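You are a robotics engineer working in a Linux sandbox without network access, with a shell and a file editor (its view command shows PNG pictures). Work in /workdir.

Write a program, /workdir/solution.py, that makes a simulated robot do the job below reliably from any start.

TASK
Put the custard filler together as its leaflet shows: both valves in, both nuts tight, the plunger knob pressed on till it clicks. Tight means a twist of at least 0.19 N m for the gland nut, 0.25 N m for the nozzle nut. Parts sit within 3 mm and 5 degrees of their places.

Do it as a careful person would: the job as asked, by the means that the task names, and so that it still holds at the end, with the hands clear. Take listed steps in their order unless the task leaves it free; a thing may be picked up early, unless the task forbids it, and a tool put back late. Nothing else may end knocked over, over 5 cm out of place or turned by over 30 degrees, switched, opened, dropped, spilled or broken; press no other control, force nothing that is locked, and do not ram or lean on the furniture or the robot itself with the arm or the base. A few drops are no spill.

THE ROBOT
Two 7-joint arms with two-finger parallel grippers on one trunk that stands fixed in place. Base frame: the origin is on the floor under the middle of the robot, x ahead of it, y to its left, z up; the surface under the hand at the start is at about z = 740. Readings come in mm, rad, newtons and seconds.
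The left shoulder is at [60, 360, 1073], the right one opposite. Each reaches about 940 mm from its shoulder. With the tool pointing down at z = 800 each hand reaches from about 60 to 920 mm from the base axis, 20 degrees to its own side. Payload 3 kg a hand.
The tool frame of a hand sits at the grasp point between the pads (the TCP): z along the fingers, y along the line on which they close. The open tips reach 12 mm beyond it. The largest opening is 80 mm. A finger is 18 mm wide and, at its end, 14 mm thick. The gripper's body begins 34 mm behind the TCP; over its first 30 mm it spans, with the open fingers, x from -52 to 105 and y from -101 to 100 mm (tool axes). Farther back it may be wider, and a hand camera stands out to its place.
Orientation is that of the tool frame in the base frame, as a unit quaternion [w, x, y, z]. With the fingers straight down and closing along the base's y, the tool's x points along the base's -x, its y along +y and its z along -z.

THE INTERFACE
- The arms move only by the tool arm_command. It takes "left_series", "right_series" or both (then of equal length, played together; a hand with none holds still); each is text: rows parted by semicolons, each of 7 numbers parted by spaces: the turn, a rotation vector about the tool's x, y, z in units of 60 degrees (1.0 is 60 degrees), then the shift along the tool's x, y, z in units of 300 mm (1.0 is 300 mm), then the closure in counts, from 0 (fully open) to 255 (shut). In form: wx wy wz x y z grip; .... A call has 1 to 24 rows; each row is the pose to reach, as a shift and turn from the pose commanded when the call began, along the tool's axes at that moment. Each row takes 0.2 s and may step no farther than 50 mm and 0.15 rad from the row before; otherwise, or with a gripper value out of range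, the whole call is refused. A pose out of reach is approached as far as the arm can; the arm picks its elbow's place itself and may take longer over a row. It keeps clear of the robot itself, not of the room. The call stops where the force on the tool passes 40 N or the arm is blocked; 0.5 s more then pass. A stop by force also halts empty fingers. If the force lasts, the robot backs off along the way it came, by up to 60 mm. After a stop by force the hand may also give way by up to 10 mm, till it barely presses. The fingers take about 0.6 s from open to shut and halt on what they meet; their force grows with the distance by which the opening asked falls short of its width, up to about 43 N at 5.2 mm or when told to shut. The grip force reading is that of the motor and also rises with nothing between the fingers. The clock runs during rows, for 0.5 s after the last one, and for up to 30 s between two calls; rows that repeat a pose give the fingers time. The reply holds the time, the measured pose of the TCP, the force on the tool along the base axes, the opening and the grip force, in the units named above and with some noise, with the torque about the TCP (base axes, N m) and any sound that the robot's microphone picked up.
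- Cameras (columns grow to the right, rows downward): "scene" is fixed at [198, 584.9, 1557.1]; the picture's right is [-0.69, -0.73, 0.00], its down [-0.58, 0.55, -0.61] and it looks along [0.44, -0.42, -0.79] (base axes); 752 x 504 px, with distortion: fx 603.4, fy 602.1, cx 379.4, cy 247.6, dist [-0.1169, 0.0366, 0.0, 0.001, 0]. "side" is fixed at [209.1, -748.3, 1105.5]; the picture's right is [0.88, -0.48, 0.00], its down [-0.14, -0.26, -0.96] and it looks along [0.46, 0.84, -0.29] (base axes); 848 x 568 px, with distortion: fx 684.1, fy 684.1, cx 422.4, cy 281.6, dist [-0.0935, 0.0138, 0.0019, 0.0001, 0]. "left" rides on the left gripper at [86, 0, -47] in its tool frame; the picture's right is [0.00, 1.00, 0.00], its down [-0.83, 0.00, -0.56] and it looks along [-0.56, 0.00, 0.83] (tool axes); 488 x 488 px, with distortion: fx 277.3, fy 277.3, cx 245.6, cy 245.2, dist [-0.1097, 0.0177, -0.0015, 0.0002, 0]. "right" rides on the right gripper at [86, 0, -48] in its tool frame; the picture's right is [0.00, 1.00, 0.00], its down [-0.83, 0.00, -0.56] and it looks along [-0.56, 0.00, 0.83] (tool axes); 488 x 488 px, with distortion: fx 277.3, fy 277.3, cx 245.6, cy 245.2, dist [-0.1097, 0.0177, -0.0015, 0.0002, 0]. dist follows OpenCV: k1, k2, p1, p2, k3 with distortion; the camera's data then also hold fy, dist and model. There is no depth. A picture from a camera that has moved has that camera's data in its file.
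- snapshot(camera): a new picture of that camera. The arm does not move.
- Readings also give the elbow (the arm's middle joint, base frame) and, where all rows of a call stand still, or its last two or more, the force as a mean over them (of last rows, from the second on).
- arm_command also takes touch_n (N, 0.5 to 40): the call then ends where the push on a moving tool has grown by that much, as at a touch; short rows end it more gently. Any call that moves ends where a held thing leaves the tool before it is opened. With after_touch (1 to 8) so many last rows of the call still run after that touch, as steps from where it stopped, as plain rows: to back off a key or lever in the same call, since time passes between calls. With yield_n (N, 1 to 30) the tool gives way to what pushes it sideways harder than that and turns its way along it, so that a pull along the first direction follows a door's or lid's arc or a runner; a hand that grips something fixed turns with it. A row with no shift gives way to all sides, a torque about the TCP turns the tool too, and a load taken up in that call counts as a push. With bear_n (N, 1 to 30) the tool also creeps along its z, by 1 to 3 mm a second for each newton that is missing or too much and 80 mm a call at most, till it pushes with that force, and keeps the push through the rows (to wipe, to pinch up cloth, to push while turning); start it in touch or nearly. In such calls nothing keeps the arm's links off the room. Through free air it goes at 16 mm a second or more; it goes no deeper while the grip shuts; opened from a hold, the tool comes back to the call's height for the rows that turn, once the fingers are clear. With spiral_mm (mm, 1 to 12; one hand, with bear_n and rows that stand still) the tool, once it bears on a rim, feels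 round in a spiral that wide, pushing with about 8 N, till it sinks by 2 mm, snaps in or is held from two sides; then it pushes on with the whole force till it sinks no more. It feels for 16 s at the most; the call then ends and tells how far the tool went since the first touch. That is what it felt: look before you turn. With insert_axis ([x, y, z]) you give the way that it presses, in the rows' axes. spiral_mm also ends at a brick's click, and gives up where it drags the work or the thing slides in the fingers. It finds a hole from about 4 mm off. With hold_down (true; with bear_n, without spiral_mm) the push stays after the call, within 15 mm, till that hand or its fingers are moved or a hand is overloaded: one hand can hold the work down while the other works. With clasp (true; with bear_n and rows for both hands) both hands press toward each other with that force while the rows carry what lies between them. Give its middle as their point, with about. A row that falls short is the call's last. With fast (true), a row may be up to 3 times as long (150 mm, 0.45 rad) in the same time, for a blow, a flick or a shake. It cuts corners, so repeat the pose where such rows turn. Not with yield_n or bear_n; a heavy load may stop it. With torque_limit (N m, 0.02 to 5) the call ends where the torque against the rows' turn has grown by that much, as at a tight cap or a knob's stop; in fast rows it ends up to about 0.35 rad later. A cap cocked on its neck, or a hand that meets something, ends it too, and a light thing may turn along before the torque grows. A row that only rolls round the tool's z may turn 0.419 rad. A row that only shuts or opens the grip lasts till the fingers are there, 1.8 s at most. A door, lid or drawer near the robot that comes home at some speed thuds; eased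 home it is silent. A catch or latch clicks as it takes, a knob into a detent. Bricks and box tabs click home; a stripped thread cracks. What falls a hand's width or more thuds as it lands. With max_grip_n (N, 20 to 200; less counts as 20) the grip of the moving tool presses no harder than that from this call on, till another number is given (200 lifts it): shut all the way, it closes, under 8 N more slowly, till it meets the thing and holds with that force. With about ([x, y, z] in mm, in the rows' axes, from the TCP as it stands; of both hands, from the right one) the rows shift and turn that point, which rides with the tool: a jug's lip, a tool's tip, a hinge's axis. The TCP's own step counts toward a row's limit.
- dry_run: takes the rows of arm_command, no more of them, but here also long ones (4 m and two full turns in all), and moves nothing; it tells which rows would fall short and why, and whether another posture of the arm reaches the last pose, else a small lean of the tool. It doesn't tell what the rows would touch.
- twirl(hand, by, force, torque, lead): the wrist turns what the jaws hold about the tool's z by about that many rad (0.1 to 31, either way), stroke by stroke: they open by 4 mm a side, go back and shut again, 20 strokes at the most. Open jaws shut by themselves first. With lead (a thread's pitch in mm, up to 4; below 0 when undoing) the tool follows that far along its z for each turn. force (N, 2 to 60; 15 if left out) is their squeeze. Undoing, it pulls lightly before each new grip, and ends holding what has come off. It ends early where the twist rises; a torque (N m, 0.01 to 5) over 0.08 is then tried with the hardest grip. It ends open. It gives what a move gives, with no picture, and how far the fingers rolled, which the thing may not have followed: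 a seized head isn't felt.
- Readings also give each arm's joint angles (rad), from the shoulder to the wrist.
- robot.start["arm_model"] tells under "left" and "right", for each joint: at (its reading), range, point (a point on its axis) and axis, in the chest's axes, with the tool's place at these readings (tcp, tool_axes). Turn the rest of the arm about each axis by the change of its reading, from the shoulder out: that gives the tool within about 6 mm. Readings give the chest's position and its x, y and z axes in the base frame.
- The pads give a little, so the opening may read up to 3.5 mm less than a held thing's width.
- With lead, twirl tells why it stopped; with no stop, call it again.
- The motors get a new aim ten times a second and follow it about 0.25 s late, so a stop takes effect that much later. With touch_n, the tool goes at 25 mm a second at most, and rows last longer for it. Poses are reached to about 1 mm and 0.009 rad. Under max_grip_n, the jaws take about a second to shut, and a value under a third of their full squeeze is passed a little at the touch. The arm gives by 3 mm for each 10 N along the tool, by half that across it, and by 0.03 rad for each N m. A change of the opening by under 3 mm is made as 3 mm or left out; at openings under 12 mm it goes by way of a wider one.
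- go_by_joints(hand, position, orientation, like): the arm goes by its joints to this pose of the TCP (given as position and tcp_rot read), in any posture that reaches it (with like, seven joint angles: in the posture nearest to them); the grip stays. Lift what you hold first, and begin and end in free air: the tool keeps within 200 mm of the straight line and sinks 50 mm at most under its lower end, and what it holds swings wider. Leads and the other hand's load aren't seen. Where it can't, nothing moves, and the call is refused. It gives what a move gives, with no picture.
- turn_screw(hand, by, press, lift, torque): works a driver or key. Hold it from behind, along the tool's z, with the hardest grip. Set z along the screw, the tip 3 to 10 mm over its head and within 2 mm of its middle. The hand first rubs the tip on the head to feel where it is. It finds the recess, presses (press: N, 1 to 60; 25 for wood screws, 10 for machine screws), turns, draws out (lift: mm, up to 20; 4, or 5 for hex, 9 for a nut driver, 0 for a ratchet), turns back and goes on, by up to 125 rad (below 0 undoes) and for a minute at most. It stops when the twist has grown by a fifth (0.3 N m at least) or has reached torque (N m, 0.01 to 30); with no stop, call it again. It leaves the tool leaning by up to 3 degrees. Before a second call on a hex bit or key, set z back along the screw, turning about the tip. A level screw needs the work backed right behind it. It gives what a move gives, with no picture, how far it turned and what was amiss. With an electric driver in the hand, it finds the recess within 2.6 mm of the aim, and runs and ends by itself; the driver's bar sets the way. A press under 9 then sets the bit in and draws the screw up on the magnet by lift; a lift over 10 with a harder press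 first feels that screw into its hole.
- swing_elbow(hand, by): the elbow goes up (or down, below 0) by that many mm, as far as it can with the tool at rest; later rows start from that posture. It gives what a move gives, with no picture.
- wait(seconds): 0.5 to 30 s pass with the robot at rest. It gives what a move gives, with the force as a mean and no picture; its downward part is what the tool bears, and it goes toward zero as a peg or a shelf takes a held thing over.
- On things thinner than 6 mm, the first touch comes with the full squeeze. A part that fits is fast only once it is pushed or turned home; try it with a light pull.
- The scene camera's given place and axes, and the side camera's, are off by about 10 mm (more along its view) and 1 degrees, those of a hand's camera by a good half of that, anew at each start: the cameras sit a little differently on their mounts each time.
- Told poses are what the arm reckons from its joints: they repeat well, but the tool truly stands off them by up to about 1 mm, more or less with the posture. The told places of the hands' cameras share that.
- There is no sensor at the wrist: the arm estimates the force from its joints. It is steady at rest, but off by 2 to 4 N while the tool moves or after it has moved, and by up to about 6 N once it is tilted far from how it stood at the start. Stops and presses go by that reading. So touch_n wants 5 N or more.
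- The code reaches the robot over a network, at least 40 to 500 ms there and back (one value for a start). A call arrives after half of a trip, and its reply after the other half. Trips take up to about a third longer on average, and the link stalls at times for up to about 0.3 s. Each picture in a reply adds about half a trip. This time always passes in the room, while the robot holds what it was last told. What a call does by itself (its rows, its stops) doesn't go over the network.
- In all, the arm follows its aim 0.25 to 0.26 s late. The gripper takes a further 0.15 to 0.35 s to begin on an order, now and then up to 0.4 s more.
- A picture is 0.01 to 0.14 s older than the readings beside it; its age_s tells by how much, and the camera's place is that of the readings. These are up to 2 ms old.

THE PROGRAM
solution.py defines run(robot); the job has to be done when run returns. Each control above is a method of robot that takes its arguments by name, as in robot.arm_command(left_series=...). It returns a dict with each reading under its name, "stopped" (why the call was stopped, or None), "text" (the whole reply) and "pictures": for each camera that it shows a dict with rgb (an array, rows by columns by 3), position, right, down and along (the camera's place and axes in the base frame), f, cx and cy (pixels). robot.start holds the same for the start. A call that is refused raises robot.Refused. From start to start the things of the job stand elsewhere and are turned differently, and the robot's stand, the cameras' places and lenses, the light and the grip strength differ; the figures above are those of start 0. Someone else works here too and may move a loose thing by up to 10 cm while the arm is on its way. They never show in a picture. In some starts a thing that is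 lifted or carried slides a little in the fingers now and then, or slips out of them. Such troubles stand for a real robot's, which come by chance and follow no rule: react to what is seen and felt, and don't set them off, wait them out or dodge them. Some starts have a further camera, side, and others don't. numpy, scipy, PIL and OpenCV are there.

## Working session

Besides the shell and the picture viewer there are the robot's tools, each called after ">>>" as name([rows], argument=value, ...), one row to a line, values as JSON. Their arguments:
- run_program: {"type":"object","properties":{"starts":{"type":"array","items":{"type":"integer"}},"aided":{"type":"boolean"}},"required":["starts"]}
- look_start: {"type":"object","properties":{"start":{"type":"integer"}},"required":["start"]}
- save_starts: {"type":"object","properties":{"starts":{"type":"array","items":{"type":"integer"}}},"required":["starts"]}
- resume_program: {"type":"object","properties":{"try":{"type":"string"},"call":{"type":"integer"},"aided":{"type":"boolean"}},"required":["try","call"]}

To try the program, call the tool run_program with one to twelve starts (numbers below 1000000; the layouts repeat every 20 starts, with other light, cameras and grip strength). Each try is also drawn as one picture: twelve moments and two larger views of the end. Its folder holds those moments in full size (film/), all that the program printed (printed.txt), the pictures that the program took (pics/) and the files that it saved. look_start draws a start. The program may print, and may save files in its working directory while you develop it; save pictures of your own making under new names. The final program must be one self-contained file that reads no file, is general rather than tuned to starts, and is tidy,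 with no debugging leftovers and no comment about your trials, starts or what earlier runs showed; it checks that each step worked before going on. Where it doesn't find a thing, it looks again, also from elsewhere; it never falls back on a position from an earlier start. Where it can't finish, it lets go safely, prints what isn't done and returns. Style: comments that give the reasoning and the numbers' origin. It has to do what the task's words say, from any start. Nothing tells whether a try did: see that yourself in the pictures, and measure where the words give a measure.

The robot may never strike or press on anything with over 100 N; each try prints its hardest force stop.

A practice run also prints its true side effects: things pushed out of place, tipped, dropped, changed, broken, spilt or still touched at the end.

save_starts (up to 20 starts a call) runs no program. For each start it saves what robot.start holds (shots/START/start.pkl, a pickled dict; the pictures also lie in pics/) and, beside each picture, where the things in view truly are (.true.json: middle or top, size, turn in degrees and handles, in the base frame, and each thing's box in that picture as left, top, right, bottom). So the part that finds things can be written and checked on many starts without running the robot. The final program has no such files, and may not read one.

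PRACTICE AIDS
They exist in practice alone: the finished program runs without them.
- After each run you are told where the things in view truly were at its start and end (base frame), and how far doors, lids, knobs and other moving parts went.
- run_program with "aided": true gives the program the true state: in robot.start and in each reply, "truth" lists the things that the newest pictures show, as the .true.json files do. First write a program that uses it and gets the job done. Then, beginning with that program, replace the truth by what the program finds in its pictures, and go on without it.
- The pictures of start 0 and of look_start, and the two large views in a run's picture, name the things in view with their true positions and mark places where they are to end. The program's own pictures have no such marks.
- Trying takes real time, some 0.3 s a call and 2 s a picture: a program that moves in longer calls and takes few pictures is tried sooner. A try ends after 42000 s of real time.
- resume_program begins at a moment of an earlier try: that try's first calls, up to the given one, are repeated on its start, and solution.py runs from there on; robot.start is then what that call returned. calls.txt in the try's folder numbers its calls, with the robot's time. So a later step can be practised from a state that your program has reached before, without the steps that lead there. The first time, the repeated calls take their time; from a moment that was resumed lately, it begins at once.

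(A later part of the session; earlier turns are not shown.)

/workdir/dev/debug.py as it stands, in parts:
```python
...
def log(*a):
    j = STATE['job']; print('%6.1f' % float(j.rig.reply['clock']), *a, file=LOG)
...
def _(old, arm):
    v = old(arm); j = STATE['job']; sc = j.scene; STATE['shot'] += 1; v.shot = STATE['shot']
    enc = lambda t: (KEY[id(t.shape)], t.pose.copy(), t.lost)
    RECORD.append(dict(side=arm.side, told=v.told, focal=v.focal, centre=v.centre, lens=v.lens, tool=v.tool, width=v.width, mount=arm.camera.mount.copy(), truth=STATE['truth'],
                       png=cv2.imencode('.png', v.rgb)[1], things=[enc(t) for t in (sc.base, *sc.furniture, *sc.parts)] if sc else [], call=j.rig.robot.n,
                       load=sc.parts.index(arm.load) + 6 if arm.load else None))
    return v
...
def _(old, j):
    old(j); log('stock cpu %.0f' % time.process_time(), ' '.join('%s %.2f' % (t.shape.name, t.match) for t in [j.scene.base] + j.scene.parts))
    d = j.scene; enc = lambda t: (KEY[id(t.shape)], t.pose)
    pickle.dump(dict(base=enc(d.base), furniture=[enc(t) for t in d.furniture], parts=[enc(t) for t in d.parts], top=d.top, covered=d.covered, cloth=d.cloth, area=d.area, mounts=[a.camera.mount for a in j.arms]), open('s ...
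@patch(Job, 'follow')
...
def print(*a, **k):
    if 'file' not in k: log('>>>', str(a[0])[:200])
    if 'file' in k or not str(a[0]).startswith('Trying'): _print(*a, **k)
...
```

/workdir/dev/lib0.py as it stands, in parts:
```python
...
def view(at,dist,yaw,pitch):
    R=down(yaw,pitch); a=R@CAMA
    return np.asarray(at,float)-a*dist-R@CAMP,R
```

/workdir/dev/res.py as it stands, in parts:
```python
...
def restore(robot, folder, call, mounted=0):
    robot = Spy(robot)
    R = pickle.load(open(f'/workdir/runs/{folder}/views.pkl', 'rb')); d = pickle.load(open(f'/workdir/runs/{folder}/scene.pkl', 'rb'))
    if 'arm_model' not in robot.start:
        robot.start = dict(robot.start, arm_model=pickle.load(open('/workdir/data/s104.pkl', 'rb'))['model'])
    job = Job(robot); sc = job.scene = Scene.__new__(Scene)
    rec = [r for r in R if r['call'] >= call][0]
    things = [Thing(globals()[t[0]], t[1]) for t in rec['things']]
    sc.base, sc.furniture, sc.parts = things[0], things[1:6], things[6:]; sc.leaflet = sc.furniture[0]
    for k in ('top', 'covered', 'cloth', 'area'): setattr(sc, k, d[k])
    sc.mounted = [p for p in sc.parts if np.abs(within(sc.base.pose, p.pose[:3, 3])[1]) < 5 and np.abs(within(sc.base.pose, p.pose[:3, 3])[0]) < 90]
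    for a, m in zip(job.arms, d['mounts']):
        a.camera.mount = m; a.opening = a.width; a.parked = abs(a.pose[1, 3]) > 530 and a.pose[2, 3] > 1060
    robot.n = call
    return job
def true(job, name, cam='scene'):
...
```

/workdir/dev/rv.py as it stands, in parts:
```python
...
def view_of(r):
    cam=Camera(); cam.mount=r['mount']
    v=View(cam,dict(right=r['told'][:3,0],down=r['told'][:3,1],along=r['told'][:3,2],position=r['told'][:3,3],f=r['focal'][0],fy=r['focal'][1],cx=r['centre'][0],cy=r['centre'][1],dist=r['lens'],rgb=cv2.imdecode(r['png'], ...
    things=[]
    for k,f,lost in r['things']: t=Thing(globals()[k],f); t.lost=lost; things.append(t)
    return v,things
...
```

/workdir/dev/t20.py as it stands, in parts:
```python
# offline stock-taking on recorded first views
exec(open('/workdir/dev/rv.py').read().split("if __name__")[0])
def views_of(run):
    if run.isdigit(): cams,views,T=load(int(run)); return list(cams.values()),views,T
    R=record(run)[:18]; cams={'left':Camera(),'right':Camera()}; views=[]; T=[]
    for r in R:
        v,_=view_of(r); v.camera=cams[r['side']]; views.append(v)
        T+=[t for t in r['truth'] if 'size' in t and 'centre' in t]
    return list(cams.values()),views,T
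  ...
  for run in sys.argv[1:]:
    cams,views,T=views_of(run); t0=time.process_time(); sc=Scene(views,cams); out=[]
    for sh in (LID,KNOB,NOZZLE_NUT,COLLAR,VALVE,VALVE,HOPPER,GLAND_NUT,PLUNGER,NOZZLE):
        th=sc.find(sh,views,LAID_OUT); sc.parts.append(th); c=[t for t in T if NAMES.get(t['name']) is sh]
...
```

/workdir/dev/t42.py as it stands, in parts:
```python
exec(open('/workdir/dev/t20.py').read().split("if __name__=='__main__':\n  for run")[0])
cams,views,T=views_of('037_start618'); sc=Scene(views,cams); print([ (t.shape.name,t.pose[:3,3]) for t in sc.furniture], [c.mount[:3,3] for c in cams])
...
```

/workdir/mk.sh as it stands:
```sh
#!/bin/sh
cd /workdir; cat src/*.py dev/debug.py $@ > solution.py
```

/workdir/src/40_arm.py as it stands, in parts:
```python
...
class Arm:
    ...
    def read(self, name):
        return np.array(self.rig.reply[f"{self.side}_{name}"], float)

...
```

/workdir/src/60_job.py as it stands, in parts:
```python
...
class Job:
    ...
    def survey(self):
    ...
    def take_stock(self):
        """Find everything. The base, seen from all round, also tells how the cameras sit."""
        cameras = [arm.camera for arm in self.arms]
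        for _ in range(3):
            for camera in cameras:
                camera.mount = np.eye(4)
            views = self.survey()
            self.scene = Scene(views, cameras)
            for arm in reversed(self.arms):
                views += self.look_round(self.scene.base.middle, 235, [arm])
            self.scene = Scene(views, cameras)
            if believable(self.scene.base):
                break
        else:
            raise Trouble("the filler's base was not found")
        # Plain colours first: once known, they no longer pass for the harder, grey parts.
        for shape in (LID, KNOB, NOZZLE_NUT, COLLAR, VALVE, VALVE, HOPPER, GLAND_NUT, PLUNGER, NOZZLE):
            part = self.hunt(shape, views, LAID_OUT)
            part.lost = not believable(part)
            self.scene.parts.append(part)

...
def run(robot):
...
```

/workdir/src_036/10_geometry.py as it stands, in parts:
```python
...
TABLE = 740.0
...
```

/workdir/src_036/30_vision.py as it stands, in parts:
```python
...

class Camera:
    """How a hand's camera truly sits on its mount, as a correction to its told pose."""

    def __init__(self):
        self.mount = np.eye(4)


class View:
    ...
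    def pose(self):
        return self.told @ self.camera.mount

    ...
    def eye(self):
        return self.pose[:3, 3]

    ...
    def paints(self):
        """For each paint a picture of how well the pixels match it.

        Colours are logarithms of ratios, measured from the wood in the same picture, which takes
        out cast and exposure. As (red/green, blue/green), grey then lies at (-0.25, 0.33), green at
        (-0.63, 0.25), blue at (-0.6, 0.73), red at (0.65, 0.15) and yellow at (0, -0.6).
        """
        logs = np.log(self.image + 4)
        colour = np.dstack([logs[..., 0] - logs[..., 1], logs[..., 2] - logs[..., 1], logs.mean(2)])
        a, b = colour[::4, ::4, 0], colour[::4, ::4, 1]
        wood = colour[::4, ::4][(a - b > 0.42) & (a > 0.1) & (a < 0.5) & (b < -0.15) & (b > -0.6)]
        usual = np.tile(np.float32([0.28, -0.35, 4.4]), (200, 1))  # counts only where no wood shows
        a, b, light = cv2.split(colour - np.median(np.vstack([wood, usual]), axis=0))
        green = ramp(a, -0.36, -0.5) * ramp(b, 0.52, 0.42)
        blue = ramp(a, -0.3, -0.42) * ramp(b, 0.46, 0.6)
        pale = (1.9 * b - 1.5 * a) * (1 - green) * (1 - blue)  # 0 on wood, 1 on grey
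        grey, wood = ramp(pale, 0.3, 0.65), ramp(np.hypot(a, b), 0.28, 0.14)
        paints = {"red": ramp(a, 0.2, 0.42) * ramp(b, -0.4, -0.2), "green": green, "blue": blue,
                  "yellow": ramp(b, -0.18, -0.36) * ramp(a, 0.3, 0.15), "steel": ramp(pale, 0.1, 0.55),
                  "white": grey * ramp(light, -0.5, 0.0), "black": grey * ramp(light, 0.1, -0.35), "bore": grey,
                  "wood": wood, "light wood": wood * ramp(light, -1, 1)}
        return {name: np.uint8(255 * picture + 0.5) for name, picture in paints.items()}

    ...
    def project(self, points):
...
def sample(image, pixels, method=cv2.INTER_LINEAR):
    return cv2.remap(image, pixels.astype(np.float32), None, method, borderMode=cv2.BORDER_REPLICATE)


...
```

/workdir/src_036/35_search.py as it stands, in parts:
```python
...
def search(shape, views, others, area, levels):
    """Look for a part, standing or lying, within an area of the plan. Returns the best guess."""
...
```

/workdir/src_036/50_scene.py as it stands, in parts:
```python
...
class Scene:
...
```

```bash
cd /workdir && export OPENBLAS_NUM_THREADS=1; python - <<'EOF'
def edit(p,*pairs):
    s=open(p).read()
    for a,b in pairs:
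        assert s.count(a)==1,(s.count(a),a); s=s.replace(a,b)
    open(p,'w').write(s)
edit('src/30_vision.py',('''class Camera:
    """How a hand's camera truly sits on its mount, as a correction to its told pose."""

    def __init__(self):
        self.mount = np.eye(4)
''','''def tints(image):
    """The logarithms of red/green, blue/green and brightness. Cast and exposure only shift them."""
    logs = np.log(image + 4)
    return np.dstack([logs[..., 0] - logs[..., 1], logs[..., 2] - logs[..., 1], logs.mean(2)])


class Camera:
    """What is peculiar to a hand's camera."""

    def __init__(self):
        self.mount = np.eye(4)  # how it truly sits, as a correction to its told pose
        self.wood = None  # the tint that it gives to the table

    def learn_tint(self, views):
        """The table before the robot is mostly bare, so the median there is the wood's."""
        places = np.stack(np.meshgrid(np.arange(620, 900, 12), np.arange(-400, 400, 12), TABLE), -1)[:, :, 0]
        shown = [(view, view.project(places)) for view in views if view.camera is self]
        seen = [tints(sample(view.image, pixels))[sample(view.clear, pixels) > 0] for view, pixels in shown]
        self.wood = np.median(np.vstack(seen), axis=0)
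'''),('''        Colours are logarithms of ratios, measured from the wood in the same picture, which takes
        out cast and exposure. As (red/green, blue/green), grey then lies at (-0.25, 0.33), green at
        (-0.63, 0.25), blue at (-0.6, 0.73), red at (0.65, 0.15) and yellow at (0, -0.6).
        """
        logs = np.log(self.image + 4)
        colour = np.dstack([logs[..., 0] - logs[..., 1], logs[..., 2] - logs[..., 1], logs.mean(2)])
        a, b = colour[::4, ::4, 0], colour[::4, ::4, 1]
        wood = colour[::4, ::4][(a - b > 0.42) & (a > 0.1) & (a < 0.5) & (b < -0.15) & (b > -0.6)]
        usual = np.tile(np.float32([0.28, -0.35, 4.4]), (200, 1))  # counts only where no wood shows
        a, b, light = cv2.split(colour - np.median(np.vstack([wood, usual]), axis=0))
''','''        Tints are measured from the wood in the same picture. Grey then lies at (-0.25, 0.33), green
        at (-0.63, 0.25), blue at (-0.6, 0.73), red at (0.65, 0.15) and yellow at (0, -0.6).
        """
        tint = tints(self.image) - self.camera.wood
        a, b = tint[::4, ::4, 0], tint[::4, ::4, 1]
        wood = tint[::4, ::4][(a - b > -0.16) & (np.abs(a - 0.04) < 0.2) & (np.abs(b + 0.05) < 0.22)]
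        usual = np.zeros((200, 3), np.float32)  # counts only where no wood shows
        a, b, light = cv2.split(tint - np.median(np.vstack([wood, usual]), axis=0))
'''))
edit('src/60_job.py',('''            for camera in cameras:
                camera.mount = np.eye(4)
            views = self.survey()
''','''            views = self.survey()
            for camera in cameras:
                camera.mount = np.eye(4)
                camera.learn_tint(views)
'''))
edit('dev/debug.py',("mount=arm.camera.mount.copy(),","mount=arm.camera.mount.copy(), wood=arm.camera.wood,"),("mounts=[a.camera.mount for a in j.arms])","mounts=[a.camera.mount for a in j.arms], woods=[a.camera.wood for a in j.arms])"))
edit('dev/rv.py',("cam.mount=r['mount']","cam.mount=r['mount']; cam.wood=np.float32([.25,-.32,4.45]) if r.get('wood') is None else r['wood']"))
edit('dev/res.py',("    robot.n = call\n","    for a, w in zip(job.arms, d.get('woods', [np.float32([.25, -.32, 4.45])] * 2)): a.camera.wood = w\n    robot.n = call\n"))
edit('dev/t20.py',("    cams,views,T=views_of(run); t0=time.process_time(); sc=Scene(views,cams); out=[]\n","""    run,*cast=run.split(':'); cams,views,T=views_of(run); t0=time.process_time(); out=[]
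    for v in views if cast else ():
        v.rgb=np.uint8(np.clip(v.rgb*np.exp(np.array(cast[0].split(','),float)*(1 if v.camera is cams[0] else -1)),0,255)); v.image=cv2.GaussianBlur(v.rgb.astype(np.float32),(0,0),.7)
    for c in cams: c.learn_tint(views[:12])
    sc=Scene(views,cams)
    for b in sc.furniture[1::2]:
        c=[np.linalg.norm((b.middle-t['centre'])[:2]) for t in T if 'board' in t['name']]
        if min(c,default=0)>4: out.append('BOARD %.0f'%min(c))
    out.append('top %.2f cloth %d'%(sc.top.sum()*16e-6,len(sc.cloth)))
"""))
EOF
(python dev/t20.py 037_start618 037_start601 037_start608 037_start601:0.2,0,-0.15 > /tmp/a.txt 2>&1 &) ; python dev/t20.py 037_start610 037_start612 037_start614 037_start612:0.18,0,0.18 > /tmp/b.txt 2>&1; sleep 20; cat /tmp/a.txt /tmp/b.txt
```

```text
037_start618 top 0.76 cloth 452 nozzle 0.51/0.8/0d t 56
037_start601 top 0.86 cloth 976 valve 0.56/0.6/0d nozzle 0.57/0.9/0d t 61
037_start608 top 0.94 cloth 438 plunger 0.57/0.8/0d nozzle 0.53/0.8/0d t 77
037_start601 top 0.86 cloth 978 valve 0.56/0.7/0d nozzle 0.56/0.9/0d t 62
037_start610 top 0.89 cloth 485 knob 0.81/2.6/0d nozzle nut 0.87/2.7/0d collar 0.88/2.6/0d hopper 0.76/2.4/0d nozzle 0.55/2.3/0d t 61
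037_start612 top 0.85 cloth 515 plunger 0.55/2.3/2d nozzle 0.60/1.3/0d t 62
037_start614 top 0.84 cloth 557 lid 0.61/0.4/0d nozzle 0.58/1.2/0d t 61
037_start612 top 0.85 cloth 515 plunger 0.56/2.1/2d nozzle 0.59/1.2/0d t 62
```

>>> save_starts(starts=[700,701,702,703,704,705,706,707,708,709,710,711,712,713,714,715,716,717,718,719])

```text
shots/700: start.pkl, pics/000_scene.true.json, pics/000_right.true.json, pics/000_left.true.json, pics/000_side.true.json
shots/701: start.pkl, pics/000_scene.true.json, pics/000_right.true.json, pics/000_left.true.json, pics/000_side.true.json
shots/702: start.pkl, pics/000_scene.true.json, pics/000_right.true.json, pics/000_left.true.json, pics/000_side.true.json
shots/703: start.pkl, pics/000_scene.true.json, pics/000_right.true.json, pics/000_left.true.json, pics/000_side.true.json
shots/704: start.pkl, pics/000_scene.true.json, pics/000_right.true.json, pics/000_left.true.json, pics/000_side.true.json
shots/705: start.pkl, pics/000_scene.true.json, pics/000_right.true.json, pics/000_left.true.json, pics/000_side.true.json
shots/706: start.pkl, pics/000_scene.true.json, pics/000_right.true.json, pics/000_left.true.json, pics/000_side.true.json
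shots/707: start.pkl, pics/000_scene.true.json, pics/000_right.true.json, pics/000_left.true.json, pics/000_side.true.json
shots/708: start.pkl, pics/000_scene.true.json, pics/000_right.true.json, pics/000_left.true.json, pics/000_side.true.json
shots/709: start.pkl, pics/000_scene.true.json, pics/000_right.true.json, pics/000_left.true.json, pics/000_side.true.json
shots/710: start.pkl, pics/000_scene.true.json, pics/000_right.true.json, pics/000_left.true.json, pics/000_side.true.json
shots/711: start.pkl, pics/000_scene.true.json, pics/000_right.true.json, pics/000_left.true.json, pics/000_side.true.json
shots/712: start.pkl, pics/000_scene.true.json, pics/000_right.true.json, pics/000_left.true.json, pics/000_side.true.json
shots/713: start.pkl, pics/000_scene.true.json, pics/000_right.true.json, pics/000_left.true.json, pics/000_side.true.json
shots/714: start.pkl, pics/000_scene.true.json, pics/000_right.true.json, pics/000_left.true.json, pics/000_side.true.json
shots/715: start.pkl, pics/000_scene.true.json, pics/000_right.true.json, pics/000_left.true.json, pics/000_side.true.json
shots/716: start.pkl, pics/000_scene.true.json, pics/000_right.true.json, pics/000_left.true.json, pics/000_side.true.json
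shots/717: start.pkl, pics/000_scene.true.json, pics/000_right.true.json, pics/000_left.true.json, pics/000_side.true.json
shots/718: start.pkl, pics/000_scene.true.json, pics/000_right.true.json, pics/000_left.true.json, pics/000_side.true.json
shots/719: start.pkl, pics/000_scene.true.json, pics/000_right.true.json, pics/000_left.true.json, pics/000_side.true.json
```

```bash
cd /workdir; ls shots | tr '\n' ' '; ls shots/700 shots/700/pics; df -h /workdir | tail -1
```

```text
0 1 10 11 12 13 14 15 16 17 18 19 2 3 4 5 6 7 700 701 702 703 704 705 706 707 708 709 710 711 712 713 714 715 716 717 718 719 8 9 shots/700:
pics
start.pkl

shots/700/pics:
000_left.json
000_left.png
000_left.true.json
000_right.json
000_right.png
000_right.true.json
000_scene.json
000_scene.png
000_scene.true.json
000_side.json
000_side.png
000_side.true.json
/dev/vda        252G  5.5G   76G   7% /
```

>>> save_starts(starts=[720,721,722,723,724,725,726,727,728,729,730,731,732,733,734,735,736,737,738,739])

```text
shots/720: start.pkl, pics/000_scene.true.json, pics/000_right.true.json, pics/000_left.true.json, pics/000_side.true.json
shots/721: start.pkl, pics/000_scene.true.json, pics/000_right.true.json, pics/000_left.true.json, pics/000_side.true.json
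shots/722: start.pkl, pics/000_scene.true.json, pics/000_right.true.json, pics/000_left.true.json, pics/000_side.true.json
shots/723: start.pkl, pics/000_scene.true.json, pics/000_right.true.json, pics/000_left.true.json, pics/000_side.true.json
shots/724: start.pkl, pics/000_scene.true.json, pics/000_right.true.json, pics/000_left.true.json, pics/000_side.true.json
shots/725: start.pkl, pics/000_scene.true.json, pics/000_right.true.json, pics/000_left.true.json, pics/000_side.true.json
shots/726: start.pkl, pics/000_scene.true.json, pics/000_right.true.json, pics/000_left.true.json, pics/000_side.true.json
shots/727: start.pkl, pics/000_scene.true.json, pics/000_right.true.json, pics/000_left.true.json, pics/000_side.true.json
shots/728: start.pkl, pics/000_scene.true.json, pics/000_right.true.json, pics/000_left.true.json, pics/000_side.true.json
shots/729: start.pkl, pics/000_scene.true.json, pics/000_right.true.json, pics/000_left.true.json, pics/000_side.true.json
shots/730: start.pkl, pics/000_scene.true.json, pics/000_right.true.json, pics/000_left.true.json, pics/000_side.true.json
shots/731: start.pkl, pics/000_scene.true.json, pics/000_right.true.json, pics/000_left.true.json, pics/000_side.true.json
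shots/732: start.pkl, pics/000_scene.true.json, pics/000_right.true.json, pics/000_left.true.json, pics/000_side.true.json
shots/733: start.pkl, pics/000_scene.true.json, pics/000_right.true.json, pics/000_left.true.json, pics/000_side.true.json
shots/734: start.pkl, pics/000_scene.true.json, pics/000_right.true.json, pics/000_left.true.json, pics/000_side.true.json
shots/735: start.pkl, pics/000_scene.true.json, pics/000_right.true.json, pics/000_left.true.json, pics/000_side.true.json
shots/736: start.pkl, pics/000_scene.true.json, pics/000_right.true.json, pics/000_left.true.json, pics/000_side.true.json
shots/737: start.pkl, pics/000_scene.true.json, pics/000_right.true.json, pics/000_left.true.json, pics/000_side.true.json
shots/738: start.pkl, pics/000_scene.true.json, pics/000_right.true.json, pics/000_left.true.json, pics/000_side.true.json
shots/739: start.pkl, pics/000_scene.true.json, pics/000_right.true.json, pics/000_left.true.json, pics/000_side.true.json
```

>>> save_starts(starts=[740,741,742,743,744,745,746,747,748,749,750,751,752,753,754,755,756,757,758,759])

```text
shots/740: start.pkl, pics/000_scene.true.json, pics/000_right.true.json, pics/000_left.true.json, pics/000_side.true.json
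shots/741: start.pkl, pics/000_scene.true.json, pics/000_right.true.json, pics/000_left.true.json, pics/000_side.true.json
shots/742: start.pkl, pics/000_scene.true.json, pics/000_right.true.json, pics/000_left.true.json, pics/000_side.true.json
shots/743: start.pkl, pics/000_scene.true.json, pics/000_right.true.json, pics/000_left.true.json, pics/000_side.true.json
shots/744: start.pkl, pics/000_scene.true.json, pics/000_right.true.json, pics/000_left.true.json, pics/000_side.true.json
shots/745: start.pkl, pics/000_scene.true.json, pics/000_right.true.json, pics/000_left.true.json, pics/000_side.true.json
shots/746: start.pkl, pics/000_scene.true.json, pics/000_right.true.json, pics/000_left.true.json, pics/000_side.true.json
shots/747: start.pkl, pics/000_scene.true.json, pics/000_right.true.json, pics/000_left.true.json, pics/000_side.true.json
shots/748: start.pkl, pics/000_scene.true.json, pics/000_right.true.json, pics/000_left.true.json, pics/000_side.true.json
shots/749: start.pkl, pics/000_scene.true.json, pics/000_right.true.json, pics/000_left.true.json, pics/000_side.true.json
shots/750: start.pkl, pics/000_scene.true.json, pics/000_right.true.json, pics/000_left.true.json, pics/000_side.true.json
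shots/751: start.pkl, pics/000_scene.true.json, pics/000_right.true.json, pics/000_left.true.json, pics/000_side.true.json
shots/752: start.pkl, pics/000_scene.true.json, pics/000_right.true.json, pics/000_left.true.json, pics/000_side.true.json
shots/753: start.pkl, pics/000_scene.true.json, pics/000_right.true.json, pics/000_left.true.json, pics/000_side.true.json
shots/754: start.pkl, pics/000_scene.true.json, pics/000_right.true.json, pics/000_left.true.json, pics/000_side.true.json
shots/755: start.pkl, pics/000_scene.true.json, pics/000_right.true.json, pics/000_left.true.json, pics/000_side.true.json
shots/756: start.pkl, pics/000_scene.true.json, pics/000_right.true.json, pics/000_left.true.json, pics/000_side.true.json
shots/757: start.pkl, pics/000_scene.true.json, pics/000_right.true.json, pics/000_left.true.json, pics/000_side.true.json
shots/758: start.pkl, pics/000_scene.true.json, pics/000_right.true.json, pics/000_left.true.json, pics/000_side.true.json
shots/759: start.pkl, pics/000_scene.true.json, pics/000_right.true.json, pics/000_left.true.json, pics/000_side.true.json
```

>>> save_starts(starts=[760,761,762,763,764,765,766,767,768,769,770,771,772,773,774,775,776,777,778,779])

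```text
shots/760: start.pkl, pics/000_scene.true.json, pics/000_right.true.json, pics/000_left.true.json, pics/000_side.true.json
shots/761: start.pkl, pics/000_scene.true.json, pics/000_right.true.json, pics/000_left.true.json, pics/000_side.true.json
shots/762: start.pkl, pics/000_scene.true.json, pics/000_right.true.json, pics/000_left.true.json, pics/000_side.true.json
shots/763: start.pkl, pics/000_scene.true.json, pics/000_right.true.json, pics/000_left.true.json, pics/000_side.true.json
shots/764: start.pkl, pics/000_scene.true.json, pics/000_right.true.json, pics/000_left.true.json, pics/000_side.true.json
shots/765: start.pkl, pics/000_scene.true.json, pics/000_right.true.json, pics/000_left.true.json, pics/000_side.true.json
shots/766: start.pkl, pics/000_scene.true.json, pics/000_right.true.json, pics/000_left.true.json, pics/000_side.true.json
shots/767: start.pkl, pics/000_scene.true.json, pics/000_right.true.json, pics/000_left.true.json, pics/000_side.true.json
shots/768: start.pkl, pics/000_scene.true.json, pics/000_right.true.json, pics/000_left.true.json, pics/000_side.true.json
shots/769: start.pkl, pics/000_scene.true.json, pics/000_right.true.json, pics/000_left.true.json, pics/000_side.true.json
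shots/770: start.pkl, pics/000_scene.true.json, pics/000_right.true.json, pics/000_left.true.json, pics/000_side.true.json
shots/771: start.pkl, pics/000_scene.true.json, pics/000_right.true.json, pics/000_left.true.json, pics/000_side.true.json
shots/772: start.pkl, pics/000_scene.true.json, pics/000_right.true.json, pics/000_left.true.json, pics/000_side.true.json
shots/773: start.pkl, pics/000_scene.true.json, pics/000_right.true.json, pics/000_left.true.json, pics/000_side.true.json
shots/774: start.pkl, pics/000_scene.true.json, pics/000_right.true.json, pics/000_left.true.json, pics/000_side.true.json
shots/775: start.pkl, pics/000_scene.true.json, pics/000_right.true.json, pics/000_left.true.json, pics/000_side.true.json
shots/776: start.pkl, pics/000_scene.true.json, pics/000_right.true.json, pics/000_left.true.json, pics/000_side.true.json
shots/777: start.pkl, pics/000_scene.true.json, pics/000_right.true.json, pics/000_left.true.json, pics/000_side.true.json
shots/778: start.pkl, pics/000_scene.true.json, pics/000_right.true.json, pics/000_left.true.json, pics/000_side.true.json
shots/779: start.pkl, pics/000_scene.true.json, pics/000_right.true.json, pics/000_left.true.json, pics/000_side.true.json
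```

>>> save_starts(starts=[780,781,782,783,784,785,786,787,788,789,790,791,792,793,794,795,796,797,798,799])

```text
shots/780: start.pkl, pics/000_scene.true.json, pics/000_right.true.json, pics/000_left.true.json, pics/000_side.true.json
shots/781: start.pkl, pics/000_scene.true.json, pics/000_right.true.json, pics/000_left.true.json, pics/000_side.true.json
shots/782: start.pkl, pics/000_scene.true.json, pics/000_right.true.json, pics/000_left.true.json, pics/000_side.true.json
shots/783: start.pkl, pics/000_scene.true.json, pics/000_right.true.json, pics/000_left.true.json, pics/000_side.true.json
shots/784: start.pkl, pics/000_scene.true.json, pics/000_right.true.json, pics/000_left.true.json, pics/000_side.true.json
shots/785: start.pkl, pics/000_scene.true.json, pics/000_right.true.json, pics/000_left.true.json, pics/000_side.true.json
shots/786: start.pkl, pics/000_scene.true.json, pics/000_right.true.json, pics/000_left.true.json, pics/000_side.true.json
shots/787: start.pkl, pics/000_scene.true.json, pics/000_right.true.json, pics/000_left.true.json, pics/000_side.true.json
shots/788: start.pkl, pics/000_scene.true.json, pics/000_right.true.json, pics/000_left.true.json, pics/000_side.true.json
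shots/789: start.pkl, pics/000_scene.true.json, pics/000_right.true.json, pics/000_left.true.json, pics/000_side.true.json
shots/790: start.pkl, pics/000_scene.true.json, pics/000_right.true.json, pics/000_left.true.json, pics/000_side.true.json
shots/791: start.pkl, pics/000_scene.true.json, pics/000_right.true.json, pics/000_left.true.json, pics/000_side.true.json
shots/792: start.pkl, pics/000_scene.true.json, pics/000_right.true.json, pics/000_left.true.json, pics/000_side.true.json
shots/793: start.pkl, pics/000_scene.true.json, pics/000_right.true.json, pics/000_left.true.json, pics/000_side.true.json
shots/794: start.pkl, pics/000_scene.true.json, pics/000_right.true.json, pics/000_left.true.json, pics/000_side.true.json
shots/795: start.pkl, pics/000_scene.true.json, pics/000_right.true.json, pics/000_left.true.json, pics/000_side.true.json
shots/796: start.pkl, pics/000_scene.true.json, pics/000_right.true.json, pics/000_left.true.json, pics/000_side.true.json
shots/797: start.pkl, pics/000_scene.true.json, pics/000_right.true.json, pics/000_left.true.json, pics/000_side.true.json
shots/798: start.pkl, pics/000_scene.true.json, pics/000_right.true.json, pics/000_left.true.json, pics/000_side.true.json
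shots/799: start.pkl, pics/000_scene.true.json, pics/000_right.true.json, pics/000_left.true.json, pics/000_side.true.json
```

```bash
cd /workdir; cat > dev/t43.py <<'EOF'
import cv2,glob,numpy as np
S=[]
for d in sorted(glob.glob('/workdir/shots/7??')):
    for side in ('left','right'):
        im=cv2.imread(f'{d}/pics/000_{side}.png').astype(np.float32); g=im.mean(2)
        palm=np.log(np.median(im[445:480,120:370].reshape(-1,3),0)+4)
        noise=np.median(np.abs(cv2.Laplacian(g,-1)[445:480,120:370]))
        grad=np.hypot(cv2.Sobel(g,-1,1,0),cv2.Sobel(g,-1,0,1)); gb=cv2.GaussianBlur(g,(0,0),1.5); grad2=np.hypot(cv2.Sobel(gb,-1,1,0),cv2.Sobel(gb,-1,0,1))
        S.append((d[-3:]+side[0],palm[2]-palm[1],palm[0]-palm[1],np.median(g),noise,np.percentile(grad,99.5)/np.percentile(grad2,99.5),(im.max(2)>250).mean()))
pick=[]
for k,name in enumerate(('r/g','b/g','median','noise','sharp','clipped'),1):
    o=sorted(S,key=lambda s:s[k]); print(name,' '.join('%s:%.2f'%(s[0],s[k]) for s in o[:4]),'| mid %.2f |'%o[len(o)//2][k],' '.join('%s:%.2f'%(s[0],s[k]) for s in o[-4:]))
    pick+=[o[0][0],o[-1][0]]
ims=[]
for p in pick:
    im=cv2.resize(cv2.imread(f"/workdir/shots/{p[:3]}/pics/000_{'left' if p[3]=='l' else 'right'}.png"),(366,366),interpolation=cv2.INTER_AREA); cv2.putText(im,p,(5,20),0,.7,(0,255,255),2); ims.append(im)
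cv2.imwrite('/workdir/pics/t43.png',np.vstack([np.hstack(ims[k:k+4]) for k in (0,4,8)]))
EOF
python dev/t43.py
```

```text
r/g 744l:-0.07 737l:-0.04 733l:-0.04 765r:-0.03 | mid 0.05 | 773r:0.12 799r:0.14 778r:0.14 772r:0.16
b/g 708r:-0.14 750r:-0.12 769l:-0.12 732l:-0.11 | mid -0.03 | 743l:0.04 767l:0.05 776l:0.05 705l:0.06
median 727r:67.00 706r:68.33 799r:69.33 729r:69.67 | mid 97.67 | 796l:137.67 752l:139.00 777l:139.33 747l:153.67
noise 719r:1.33 767r:1.33 799r:1.33 722r:1.33 | mid 3.33 | 775l:8.33 768l:9.33 721l:9.67 760l:10.00
sharp 785r:1.46 736r:1.47 786r:1.49 720r:1.50 | mid 1.86 | 778l:2.39 707l:2.41 705l:2.43 766l:2.46
clipped 700r:0.00 702r:0.00 704l:0.00 704r:0.00 | mid 0.00 | 769r:0.01 743r:0.01 717r:0.01 777l:0.04
```

View /workdir/pics/t43.png

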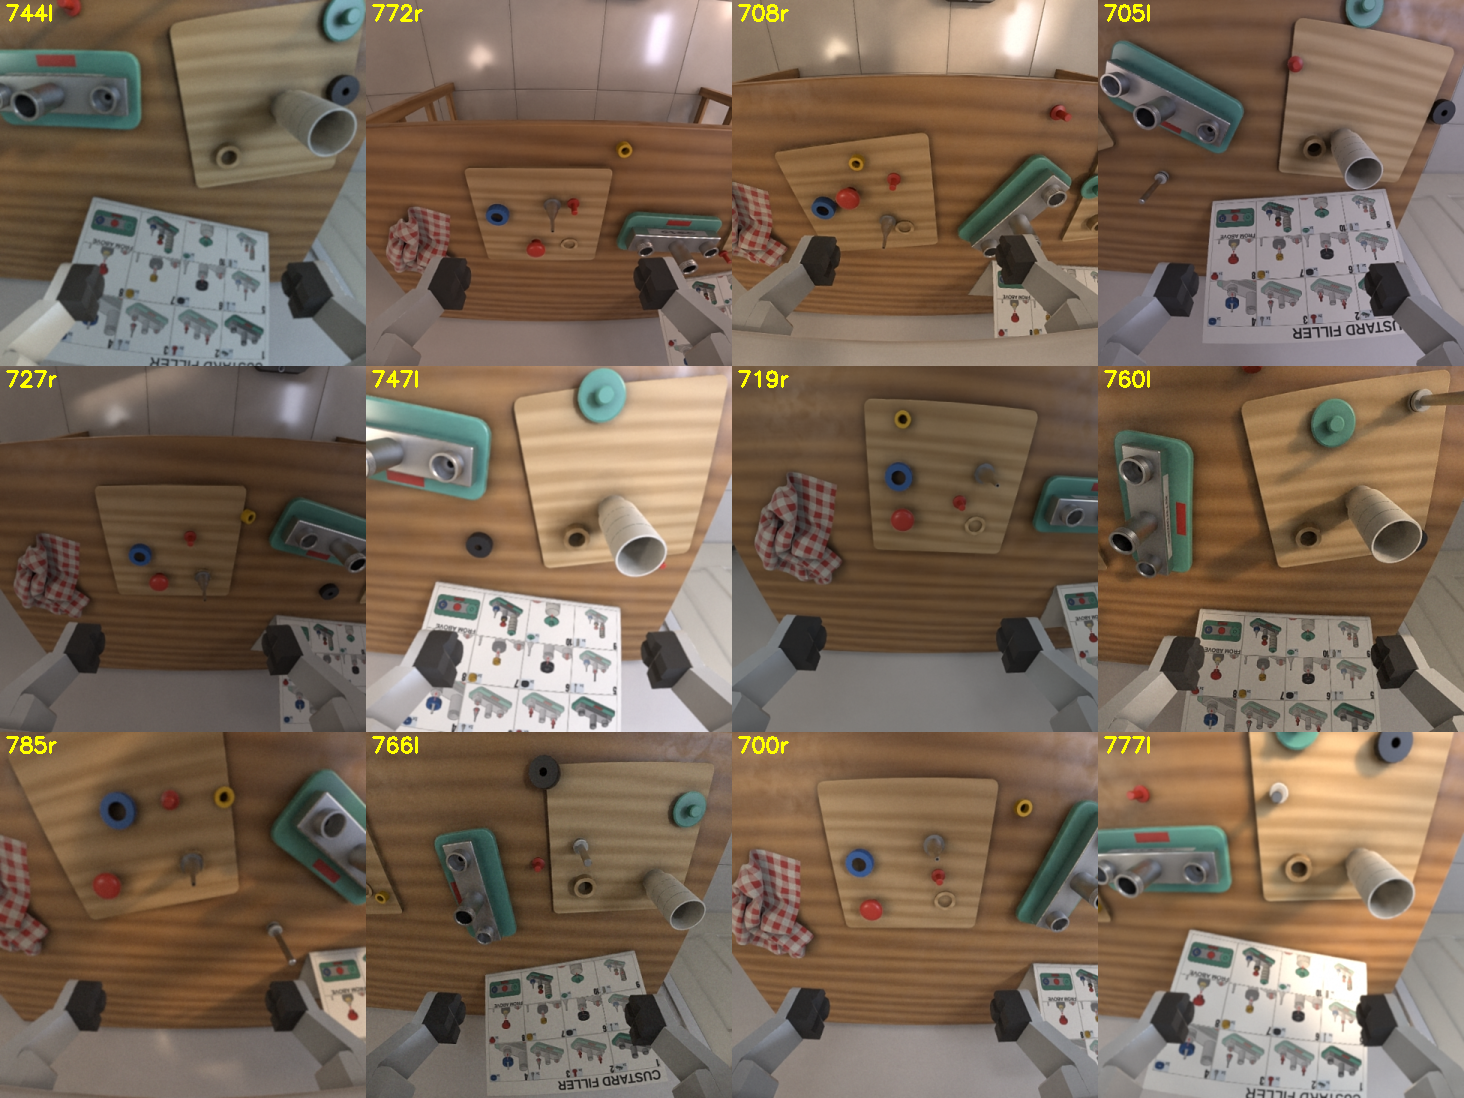

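```bash
cd /workdir && cat > dev/t44.py <<'EOF'
import glob,re,numpy as np
n=[0,0]
for d in sorted(glob.glob('/workdir/runs/03[1-7]*')):
    try: L=open(d+'/log.txt').read().splitlines()
    except OSError: continue
    k=0; hyp=''; name=''; ctx=''
    for l in L:
        t=l[7:].strip()
        if t.startswith('PICK'): name=t.split(' call')[0][5:]
        if t.startswith(('INSERT','SET_DOWN')): k=0; ctx=t[:3]
        if t.startswith('hyp'): hyp=t
        if t.startswith('load #'):
            m=re.search(r'moved \[(.*?)\] turn (\S+)',t); mv=[abs(float(x)) for x in m[1].split()]; n[min(k,1)]+=1
            e=re.search(r'err \[(.*?)\]',t); e=np.linalg.norm([float(x) for x in e[1].split()]) if e else 0
            if hyp and (max(mv)>1.2 or abs(float(m[2]))>1.2 or e>3): print(d[-12:],ctx,k,name,hyp,t[5:])
            k+=1; hyp=''
print(n)
EOF
python dev/t44.py | cut -c1-190
```

```text
031_start402 SET 0 lid hyp 0.2 0.33 0.3 #98 moved [-0.5  0.   7.4] turn -0.2 match 0.33 err [  0.1   8.4 -14.5] tilt 139.1/41
031_start404 INS 0 collar hyp 0.48 0.57 0.57 #74 moved [-0.  -0.   0.2] turn 5.9 match 0.57 err [-0.   0.3 -0. ] tilt 5.9/5
031_start418 INS 1 valve hyp 0.57 0.62 0.63 #25 moved [ 2.  -0.1 -3.1] turn 8.1 match 0.63 err [-0.7  0.2  0.3] tilt 8.3/7
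031_start418 INS 0 nozzle nut hyp 0.6 0.68 0.68 #54 moved [-3.   0.1  3. ] turn -1.0 match 0.68 err [ 0.2  0.5 -0. ] tilt 0.8/0
031_start418 INS 0 collar hyp 0.48 0.56 0.57 #82 moved [-0.2  0.  -0.5] turn 8.2 match 0.57 err [-0.  -0.1 -0.3] tilt 8.2/8
035_start509 SET 0 plunger hyp 0.6 0.67 0.68 #57 moved [ 0.5 -0.2 -1.5] turn 3.6 match 0.68 err [0.8 0.5 1.2] tilt 91.2/92
036_start512 INS 0 nozzle nut hyp 0.56 0.7 0.7 #61 moved [-4.3 -0.1  3. ] turn -2.2 match 0.70 err [ 1.2 -0.   0.4] tilt 2.3/1
036_start512 INS 0 plunger hyp 0.4 0.5 0.46 #83 moved [0.7 0.1 2.8] turn 3.4 match 0.50 err [-0.3  2.   0.7] tilt 3.4/3
036_start518 SET 0 nozzle hyp 0.45 0.46 0.47 #50 moved [ 1.2 -0.1  1.7] turn 0.0 match 0.45 err [-0.3  0.6 -0.6] tilt 102.2/104
036_start518 INS 1 nozzle hyp 0.32 0.37 0.32 #57 moved [ 3.2  0.  -2.5] turn 0.6 match 0.37 err [0.6 0.2 3. ] tilt 0.6/0
036_start534 INS 0 lid hyp 0.57 0.61 0.54 #108 moved [-1.4  0.5 -1.5] turn -0.0 match 0.57 err [-2.3  1.3  1.7] tilt 0.2/3
036_start534 INS 1 lid hyp 0.57 0.63 0.63 #109 moved [-1.3 -0.1  0.4] turn -4.4 match 0.63 err [-0.4  0.3  1.5] tilt 4.5/3
[181, 160]
```

```bash
cd /workdir && awk '/PICK nozzle nut/{f=1} /SCREW/{if(f){print; exit}} f' runs/036_start512/log.txt | cut -c1-210; grep -h -A14 "PICK nozzle nut" runs/03[1-6]*/log.txt | grep -E "PICK|short" | cut -c1-140
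```

```text
 591.9 PICK nozzle nut call 375 right lean -40 cost 5.6 at [ 724.1 -418.   758.3] tilt 0 tool [ 66.9 -40.    0. ] grip [ 1.3  0.  21.7]
 603.4   follow #55 nozzle nut moved [-0.2 -0.2 -0. ] share 1.00 match 0.75 err [-0.1 -0.2  0.2] tilt 0.0/0
 611.4   follow #56 nozzle nut moved [-0.4 -0.2 -0.1] share 1.00 match 0.73 err [-0.5 -0.4  0.2] tilt 0.0/0
 619.1   gripped width 46.6 force 31.6
 619.1 INSERT  call 389
 629.1   follow #57 base moved [-0.1  0.5  0. ] share 0.76 match 0.60 err [ 0.1  0.5 -0.3] tilt 0.0/0
 629.1   load #57 moved [0.4 0.5 0.5] turn 0.0 match 0.68 err [0.6 1.1 0.5] tilt 0.0/1
 632.1   follow #58 base moved [ 0.2 -0.1  0. ] share 0.78 match 0.58 err [ 0.3  0.4 -0.3] tilt 0.1/0
 632.1   load #58 moved [0. 0. 0.] turn -0.1 match 0.68 err [0.2 1.6 0.6] tilt 0.1/1
 656.8   bear 51.2:0/1 20.8:1/1 5.7:1/1 5.7:5/1 5.7:6/2 5.7:6/1 5.8:8/2 5.8:1/2
 656.8    short 2.8 drop 0 aside 0
 661.6 >>> Trying again: the nozzle nut does not go in.
 661.6 INSERT  call 410
 664.4   follow #59 base moved [-0.5 -0.7  0. ] share 0.73 match 0.58 err [-0.1 -0.3 -0.3] tilt 0.1/0
 664.4   load #59 moved [ 0.3 -0.   0.5] turn 0.1 match 0.68 err [0.8 0.8 1.8] tilt 0.5/0
 667.4   follow #60 base moved [-0.   0.1  0. ] share 0.72 match 0.57 err [-0.1 -0.2 -0.2] tilt 0.1/0
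 667.4   load #60 moved [0.2 0.  0.1] turn 0.1 match 0.68 err [-0.   0.9  0.8] tilt 0.5/0
 689.8   bear 51.9:2/1 22.0:1/0 6.1:1/2 6.1:6/3 6.1:8/3 6.1:1/4
 689.8    short 3.1 drop 0 aside 1
 694.7 >>> Trying again: the nozzle nut does not go in.
 694.7 INSERT  call 427
 706.9   follow #61 base moved [-0.1 -0.2  0. ] share 0.74 match 0.62 err [ 0.8 -0.4 -0.2] tilt 0.1/0
 706.9    hyp 0.56 0.7 0.7
 706.9   load #61 moved [-4.3 -0.1  3. ] turn -2.2 match 0.70 err [ 1.2 -0.   0.4] tilt 2.3/1
 706.9 >>> Trying again: the nozzle nut is not held as planned.
 706.9 INSERT  call 434
 710.4   follow #62 base moved [-0.1  0.   0. ] share 0.64 match 0.61 err [ 0.6 -0.4 -0.2] tilt 0.1/0
 710.4   load #62 moved [-0.  -0.1 -0.2] turn 0.2 match 0.70 err [ 1.2 -0.2  1. ] tilt 0.5/2
 713.5   follow #63 base moved [-0.1 -0.3  0. ] share 0.67 match 0.61 err [ 0.6 -0.7 -0.2] tilt 0.1/0
 713.5   load #63 moved [0.  0.5 0. ] turn 0.0 match 0.69 err [ 1.1 -0.7  0.4] tilt 0.5/2
 734.3   bear 51.7:0/2 22.3:-0/2 5.7:-0/1 5.7:5/2 5.6:7/2 5.6:-0/1
 734.3    short 2.6 drop 0 aside 2
 739.1 >>> Trying again: the nozzle nut does not go in.
 739.1 INSERT  call 449
 740.7    DRY right hand would fall short: row 22 (row 22: the arm is stretched; short by 1.0 mm and 0.07 rad; no clear posture reaches the last pose from here; it does with the tool turned by [0.436, -0.157, -
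 740.7 >>> Trying again: the right arm does not reach.
 740.7 INSERT  call 452
 743.3    POSTURE go_by_joints right   from [ 0.2  0.4  0.2  1.6 -0.8  0.6 -2.1] to [-0.4 -0.3 -0.   2.3 -0.   1.2 -0.4] moved [-310.2 -440.3    0.1]
 753.3   follow #64 base moved [-0.7  1.4  0. ] share 0.69 match 0.58 err [-0.1  0.8 -0.2] tilt 0.1/0
 753.3   load #64 moved [ 1.1 -0.5  1.4] turn 0.1 match 0.71 err [0.6 0.6 1.5] tilt 0.2/0
 766.0   follow #65 base moved [ 0.3 -0.6  0. ] share 0.74 match 0.56 err [ 0.2  0.2 -0.2] tilt 0.1/0
 766.0   load #65 moved [-0.  0.  0.] turn -0.0 match 0.70 err [0.8 1.1 1.4] tilt 0.2/0
 788.2   bear 51.6:1/1 22.1:0/1 6.1:0/4 6.1:3/2 6.1:6/1 6.1:1/3
 788.2    short 3.1 drop 0 aside 3
 793.1 >>> Trying again: the nozzle nut does not go in.
 793.1 INSERT  call 473
 794.6    DRY right hand would fall short: row 20, 21, 22 (row 20: the arm is stretched; short by 2.0 mm and 0.122 rad; no clear posture reaches the last pose from here; it does with the tool turned by [0.401, 
 794.6 >>> Trying again: the right arm does not reach.
 794.6 INSERT  call 476
 797.3    POSTURE go_by_joints right   from [0.  0.5 0.3 1.5 0.6 0.8 1.9] to [-0.4 -0.3 -0.   2.3 -0.   1.2 -0.4] moved [-310.2 -437.6   -0.9]
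 807.1   follow #66 base moved [-1.6  0.4  0. ] share 0.71 match 0.61 err [-0.4  0.6 -0.2] tilt 0.1/0
 807.1   load #66 moved [0.2 0.  0.1] turn 0.1 match 0.71 err [0.4 1.3 1.8] tilt 0.4/0
 819.8   follow #67 base moved [ 0.3 -0.4  0. ] share 0.81 match 0.62 err [-0.1  0.2 -0.2] tilt 0.1/0
 819.8   load #67 moved [ 0.1 -0.   0.1] turn 0.0 match 0.67 err [0.5 1.  2.2] tilt 0.3/2
 841.6   bear 51.6:2/1 22.2:1/2 7.0:1/5 7.0:5/6 7.0:7/7 7.0:2/4
 841.6    short 4.0 drop 0 aside 4
 846.4 >>> Trying again: the nozzle nut does not go in.
 846.4 INSERT  call 497
 848.0    DRY right hand would fall short: row 14, 15, 16, 17, 18 (row 14: the arm is stretched; short by 2.0 mm and 0.105 rad; another posture of the arm reaches the last pose)
 848.0 >>> Trying again: the right arm does not reach.
 848.0 INSERT  call 500
 857.2    call 507 right row 10: the held thing left the tool ['heard: thud'] [ 614.1 -340.4 1119.5] F [-0.3  0.   1. ] w 24.8
 859.9 >>> Trying again: the nozzle nut slipped out of the fingers.
 859.9 FIND_AGAIN nozzle nut call 507
 881.6    guess [ 603.8 -370.5  754.9] 0.83
 881.6   found [ 603.8 -370.5  754.9] tilt 17 err [-0.2 -0.5 -0.1] tilt 17.2/18
 881.6 PICK nozzle nut call 522 right lean -50 cost 5.3 at [ 603.8 -370.5  754.9] tilt 17 tool [ -1.5 -32.8   0. ] grip [ 1.5  0.  16.9]
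 893.5   follow #71 nozzle nut moved [-0.2  0.2 -0. ] share 1.00 match 0.75 err [-0.4 -0.4 -0.2] tilt 17.2/18
 902.1   follow #72 nozzle nut moved [-0.3  0.2  0. ] share 1.00 match 0.75 err [-0.7 -0.2 -0.2] tilt 17.2/18
 910.1   gripped width 47.2 force 32.4
 910.1 INSERT  call 534
 917.7   follow #73 base moved [ 0.9 -0.1  0. ] share 0.74 match 0.58 err [ 0.8  0.1 -0.2] tilt 0.1/0
 917.7   load #73 moved [0.2 0.5 0. ] turn -0.0 match 0.67 err [0.7 0.9 0.2] tilt 0.2/1
 920.6   follow #74 base moved [0.2 0.1 0. ] share 0.72 match 0.57 err [ 1.1  0.2 -0.2] tilt 0.1/0
 920.6   load #74 moved [ 0.2 -0.   0.1] turn 0.0 match 0.67 err [ 1.1  0.6 -0.3] tilt 0.2/1
 943.0   bear 52.6:0/1 22.3:0/1 4.1:1/1 4.1:5/2 4.1:9/3 4.1:2/1
 943.0    short 1.1 drop 0 aside 0
 943.0   let go: foot [81.8  0.3 67.6] F [-0.5 -1.   2.1]
 946.7 SCREW nozzle nut call 552
 417.4 PICK nozzle nut call 284 right lean -40 cost 5.3 at [ 594.7 -365.1  759.3] tilt 0 tool [-38.3 -40.   -0. ] grip [ 1.3  0.  19.5]
 478.0    short 0.9 drop 0 aside 0
 520.7 PICK nozzle nut call 294 right lean -40 cost 5.4 at [ 498.7 -392.2  758.7] tilt 0 tool [ -7.9 -40.    0. ] grip [ 1.3  0.  19.5]
 584.8    short 1.2 drop 0 aside 0
 539.5 PICK nozzle nut call 282 right lean -40 cost 5.4 at [ 565.5 -323.9  758.6] tilt 0 tool [ 25.3 -40.    0. ] grip [ 1.3  0.  19.5]
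 606.9    short 0.9 drop 0 aside 0
 750.0 PICK nozzle nut call 431 right lean -30 cost 6.8 at [ 746.1 -313.5  759.3] tilt 0 tool [ 74.8 -30.    0. ] grip [ 7.   0.  17.4]
 788.5 >>> Trying again: right hand would fall short: row 8, 9, 10, 11, 12, 13, 14, 15 (row 8: joint 1 at its end (1 is at the shoulder); sh
 788.5 >>> Trying again: right hand would fall short: row 9, 10, 11, 12, 13, 14, 15 (row 9: joint 1 at its end (1 is at the shoulder); short
 788.5 >>> Trying again: right hand would fall short: row 9, 10, 11, 12, 13, 14, 15 (row 9: joint 1 at its end (1 is at the shoulder); short
 788.5 >>> Trying again: right hand would fall short: row 9, 10, 11, 12, 13, 14, 15 (row 9: joint 1 at its end (1 is at the shoulder); short
 788.5 >>> Trying again: right hand would fall short: row 9, 10, 11, 12, 13, 14, 15 (row 9: joint 1 at its end (1 is at the shoulder); short
 611.7 PICK nozzle nut call 336 right lean -40 cost 5.6 at [ 716.7 -473.8  758.6] tilt 0 tool [-76.3 -40.    0. ] grip [ 1.3  0.  19.5]
 582.7 PICK nozzle nut call 320 right lean -40 cost 5.4 at [ 498.6 -392.5  758.8] tilt 0 tool [  1.1 -40.   -0. ] grip [ 1.3  0.  19.5]
 646.7    short 0.9 drop 0 aside 0
 596.9 PICK nozzle nut call 329 right lean -40 cost 7.1 at [ 657.4 -411.1  757.5] tilt 0 tool [-29.2 -40.    0. ] grip [ 1.3  0.  24. ]
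 659.0    short 0.7 drop 0 aside 0
 572.4 PICK nozzle nut call 301 right lean -40 cost 5.5 at [ 499.5 -392.7  758.4] tilt 0 tool [ -3.9 -40.   -0. ] grip [ 1.3  0.  21.7]
 624.9 PICK nozzle nut call 327 right lean -40 cost 5.5 at [ 571.9 -427.1  758.1] tilt 0 tool [  7.4 -40.   -0. ] grip [ 1.3  0.  21.7]
 686.0    short 0.3 drop 0 aside 0
 575.3 PICK nozzle nut call 322 right lean -40 cost 7.1 at [ 662.6 -292.3  758.6] tilt 0 tool [-52.1 -40.    0. ] grip [ 1.3  0.  19.5]
 637.6    short 1.4 drop 0 aside 0
 412.8 PICK nozzle nut call 269 right lean -40 cost 5.2 at [ 644.9 -414.5  760. ] tilt 0 tool [  5.4 -40.    0. ] grip [ 1.3  0.  19.5]
 472.8    short 1.5 drop 0 aside 0
 498.1 PICK nozzle nut call 276 right lean -40 cost 5.3 at [ 525.9 -414.9  759.4] tilt 0 tool [-99.1 -40.    0. ] grip [ 1.3  0.  19.5]
 570.9    short 0.7 drop 0 aside 0
 591.9 PICK nozzle nut call 375 right lean -40 cost 5.6 at [ 724.1 -418.   758.3] tilt 0 tool [ 66.9 -40.    0. ] grip [ 1.3  0.  21.7]
 656.8    short 2.8 drop 0 aside 0
 881.6 PICK nozzle nut call 522 right lean -50 cost 5.3 at [ 603.8 -370.5  754.9] tilt 17 tool [ -1.5 -32.8   0. ] grip [ 1.5  0.  16.9]
 943.0    short 1.1 drop 0 aside 0
 663.0 PICK nozzle nut call 387 right lean -40 cost 6.0 at [ 744.7 -314.9  760.2] tilt 0 tool [-79.6 -40.   -0. ] grip [ 1.3  0.  21.7]
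 742.4    short 1.4 drop 0 aside 0
 655.9 PICK nozzle nut call 404 right lean -40 cost 7.3 at [ 745.1 -314.2  757.5] tilt 0 tool [-71.3 -40.    0. ] grip [ 1.3  0.  21.7]
 729.5    short 0.5 drop 0 aside 0
```

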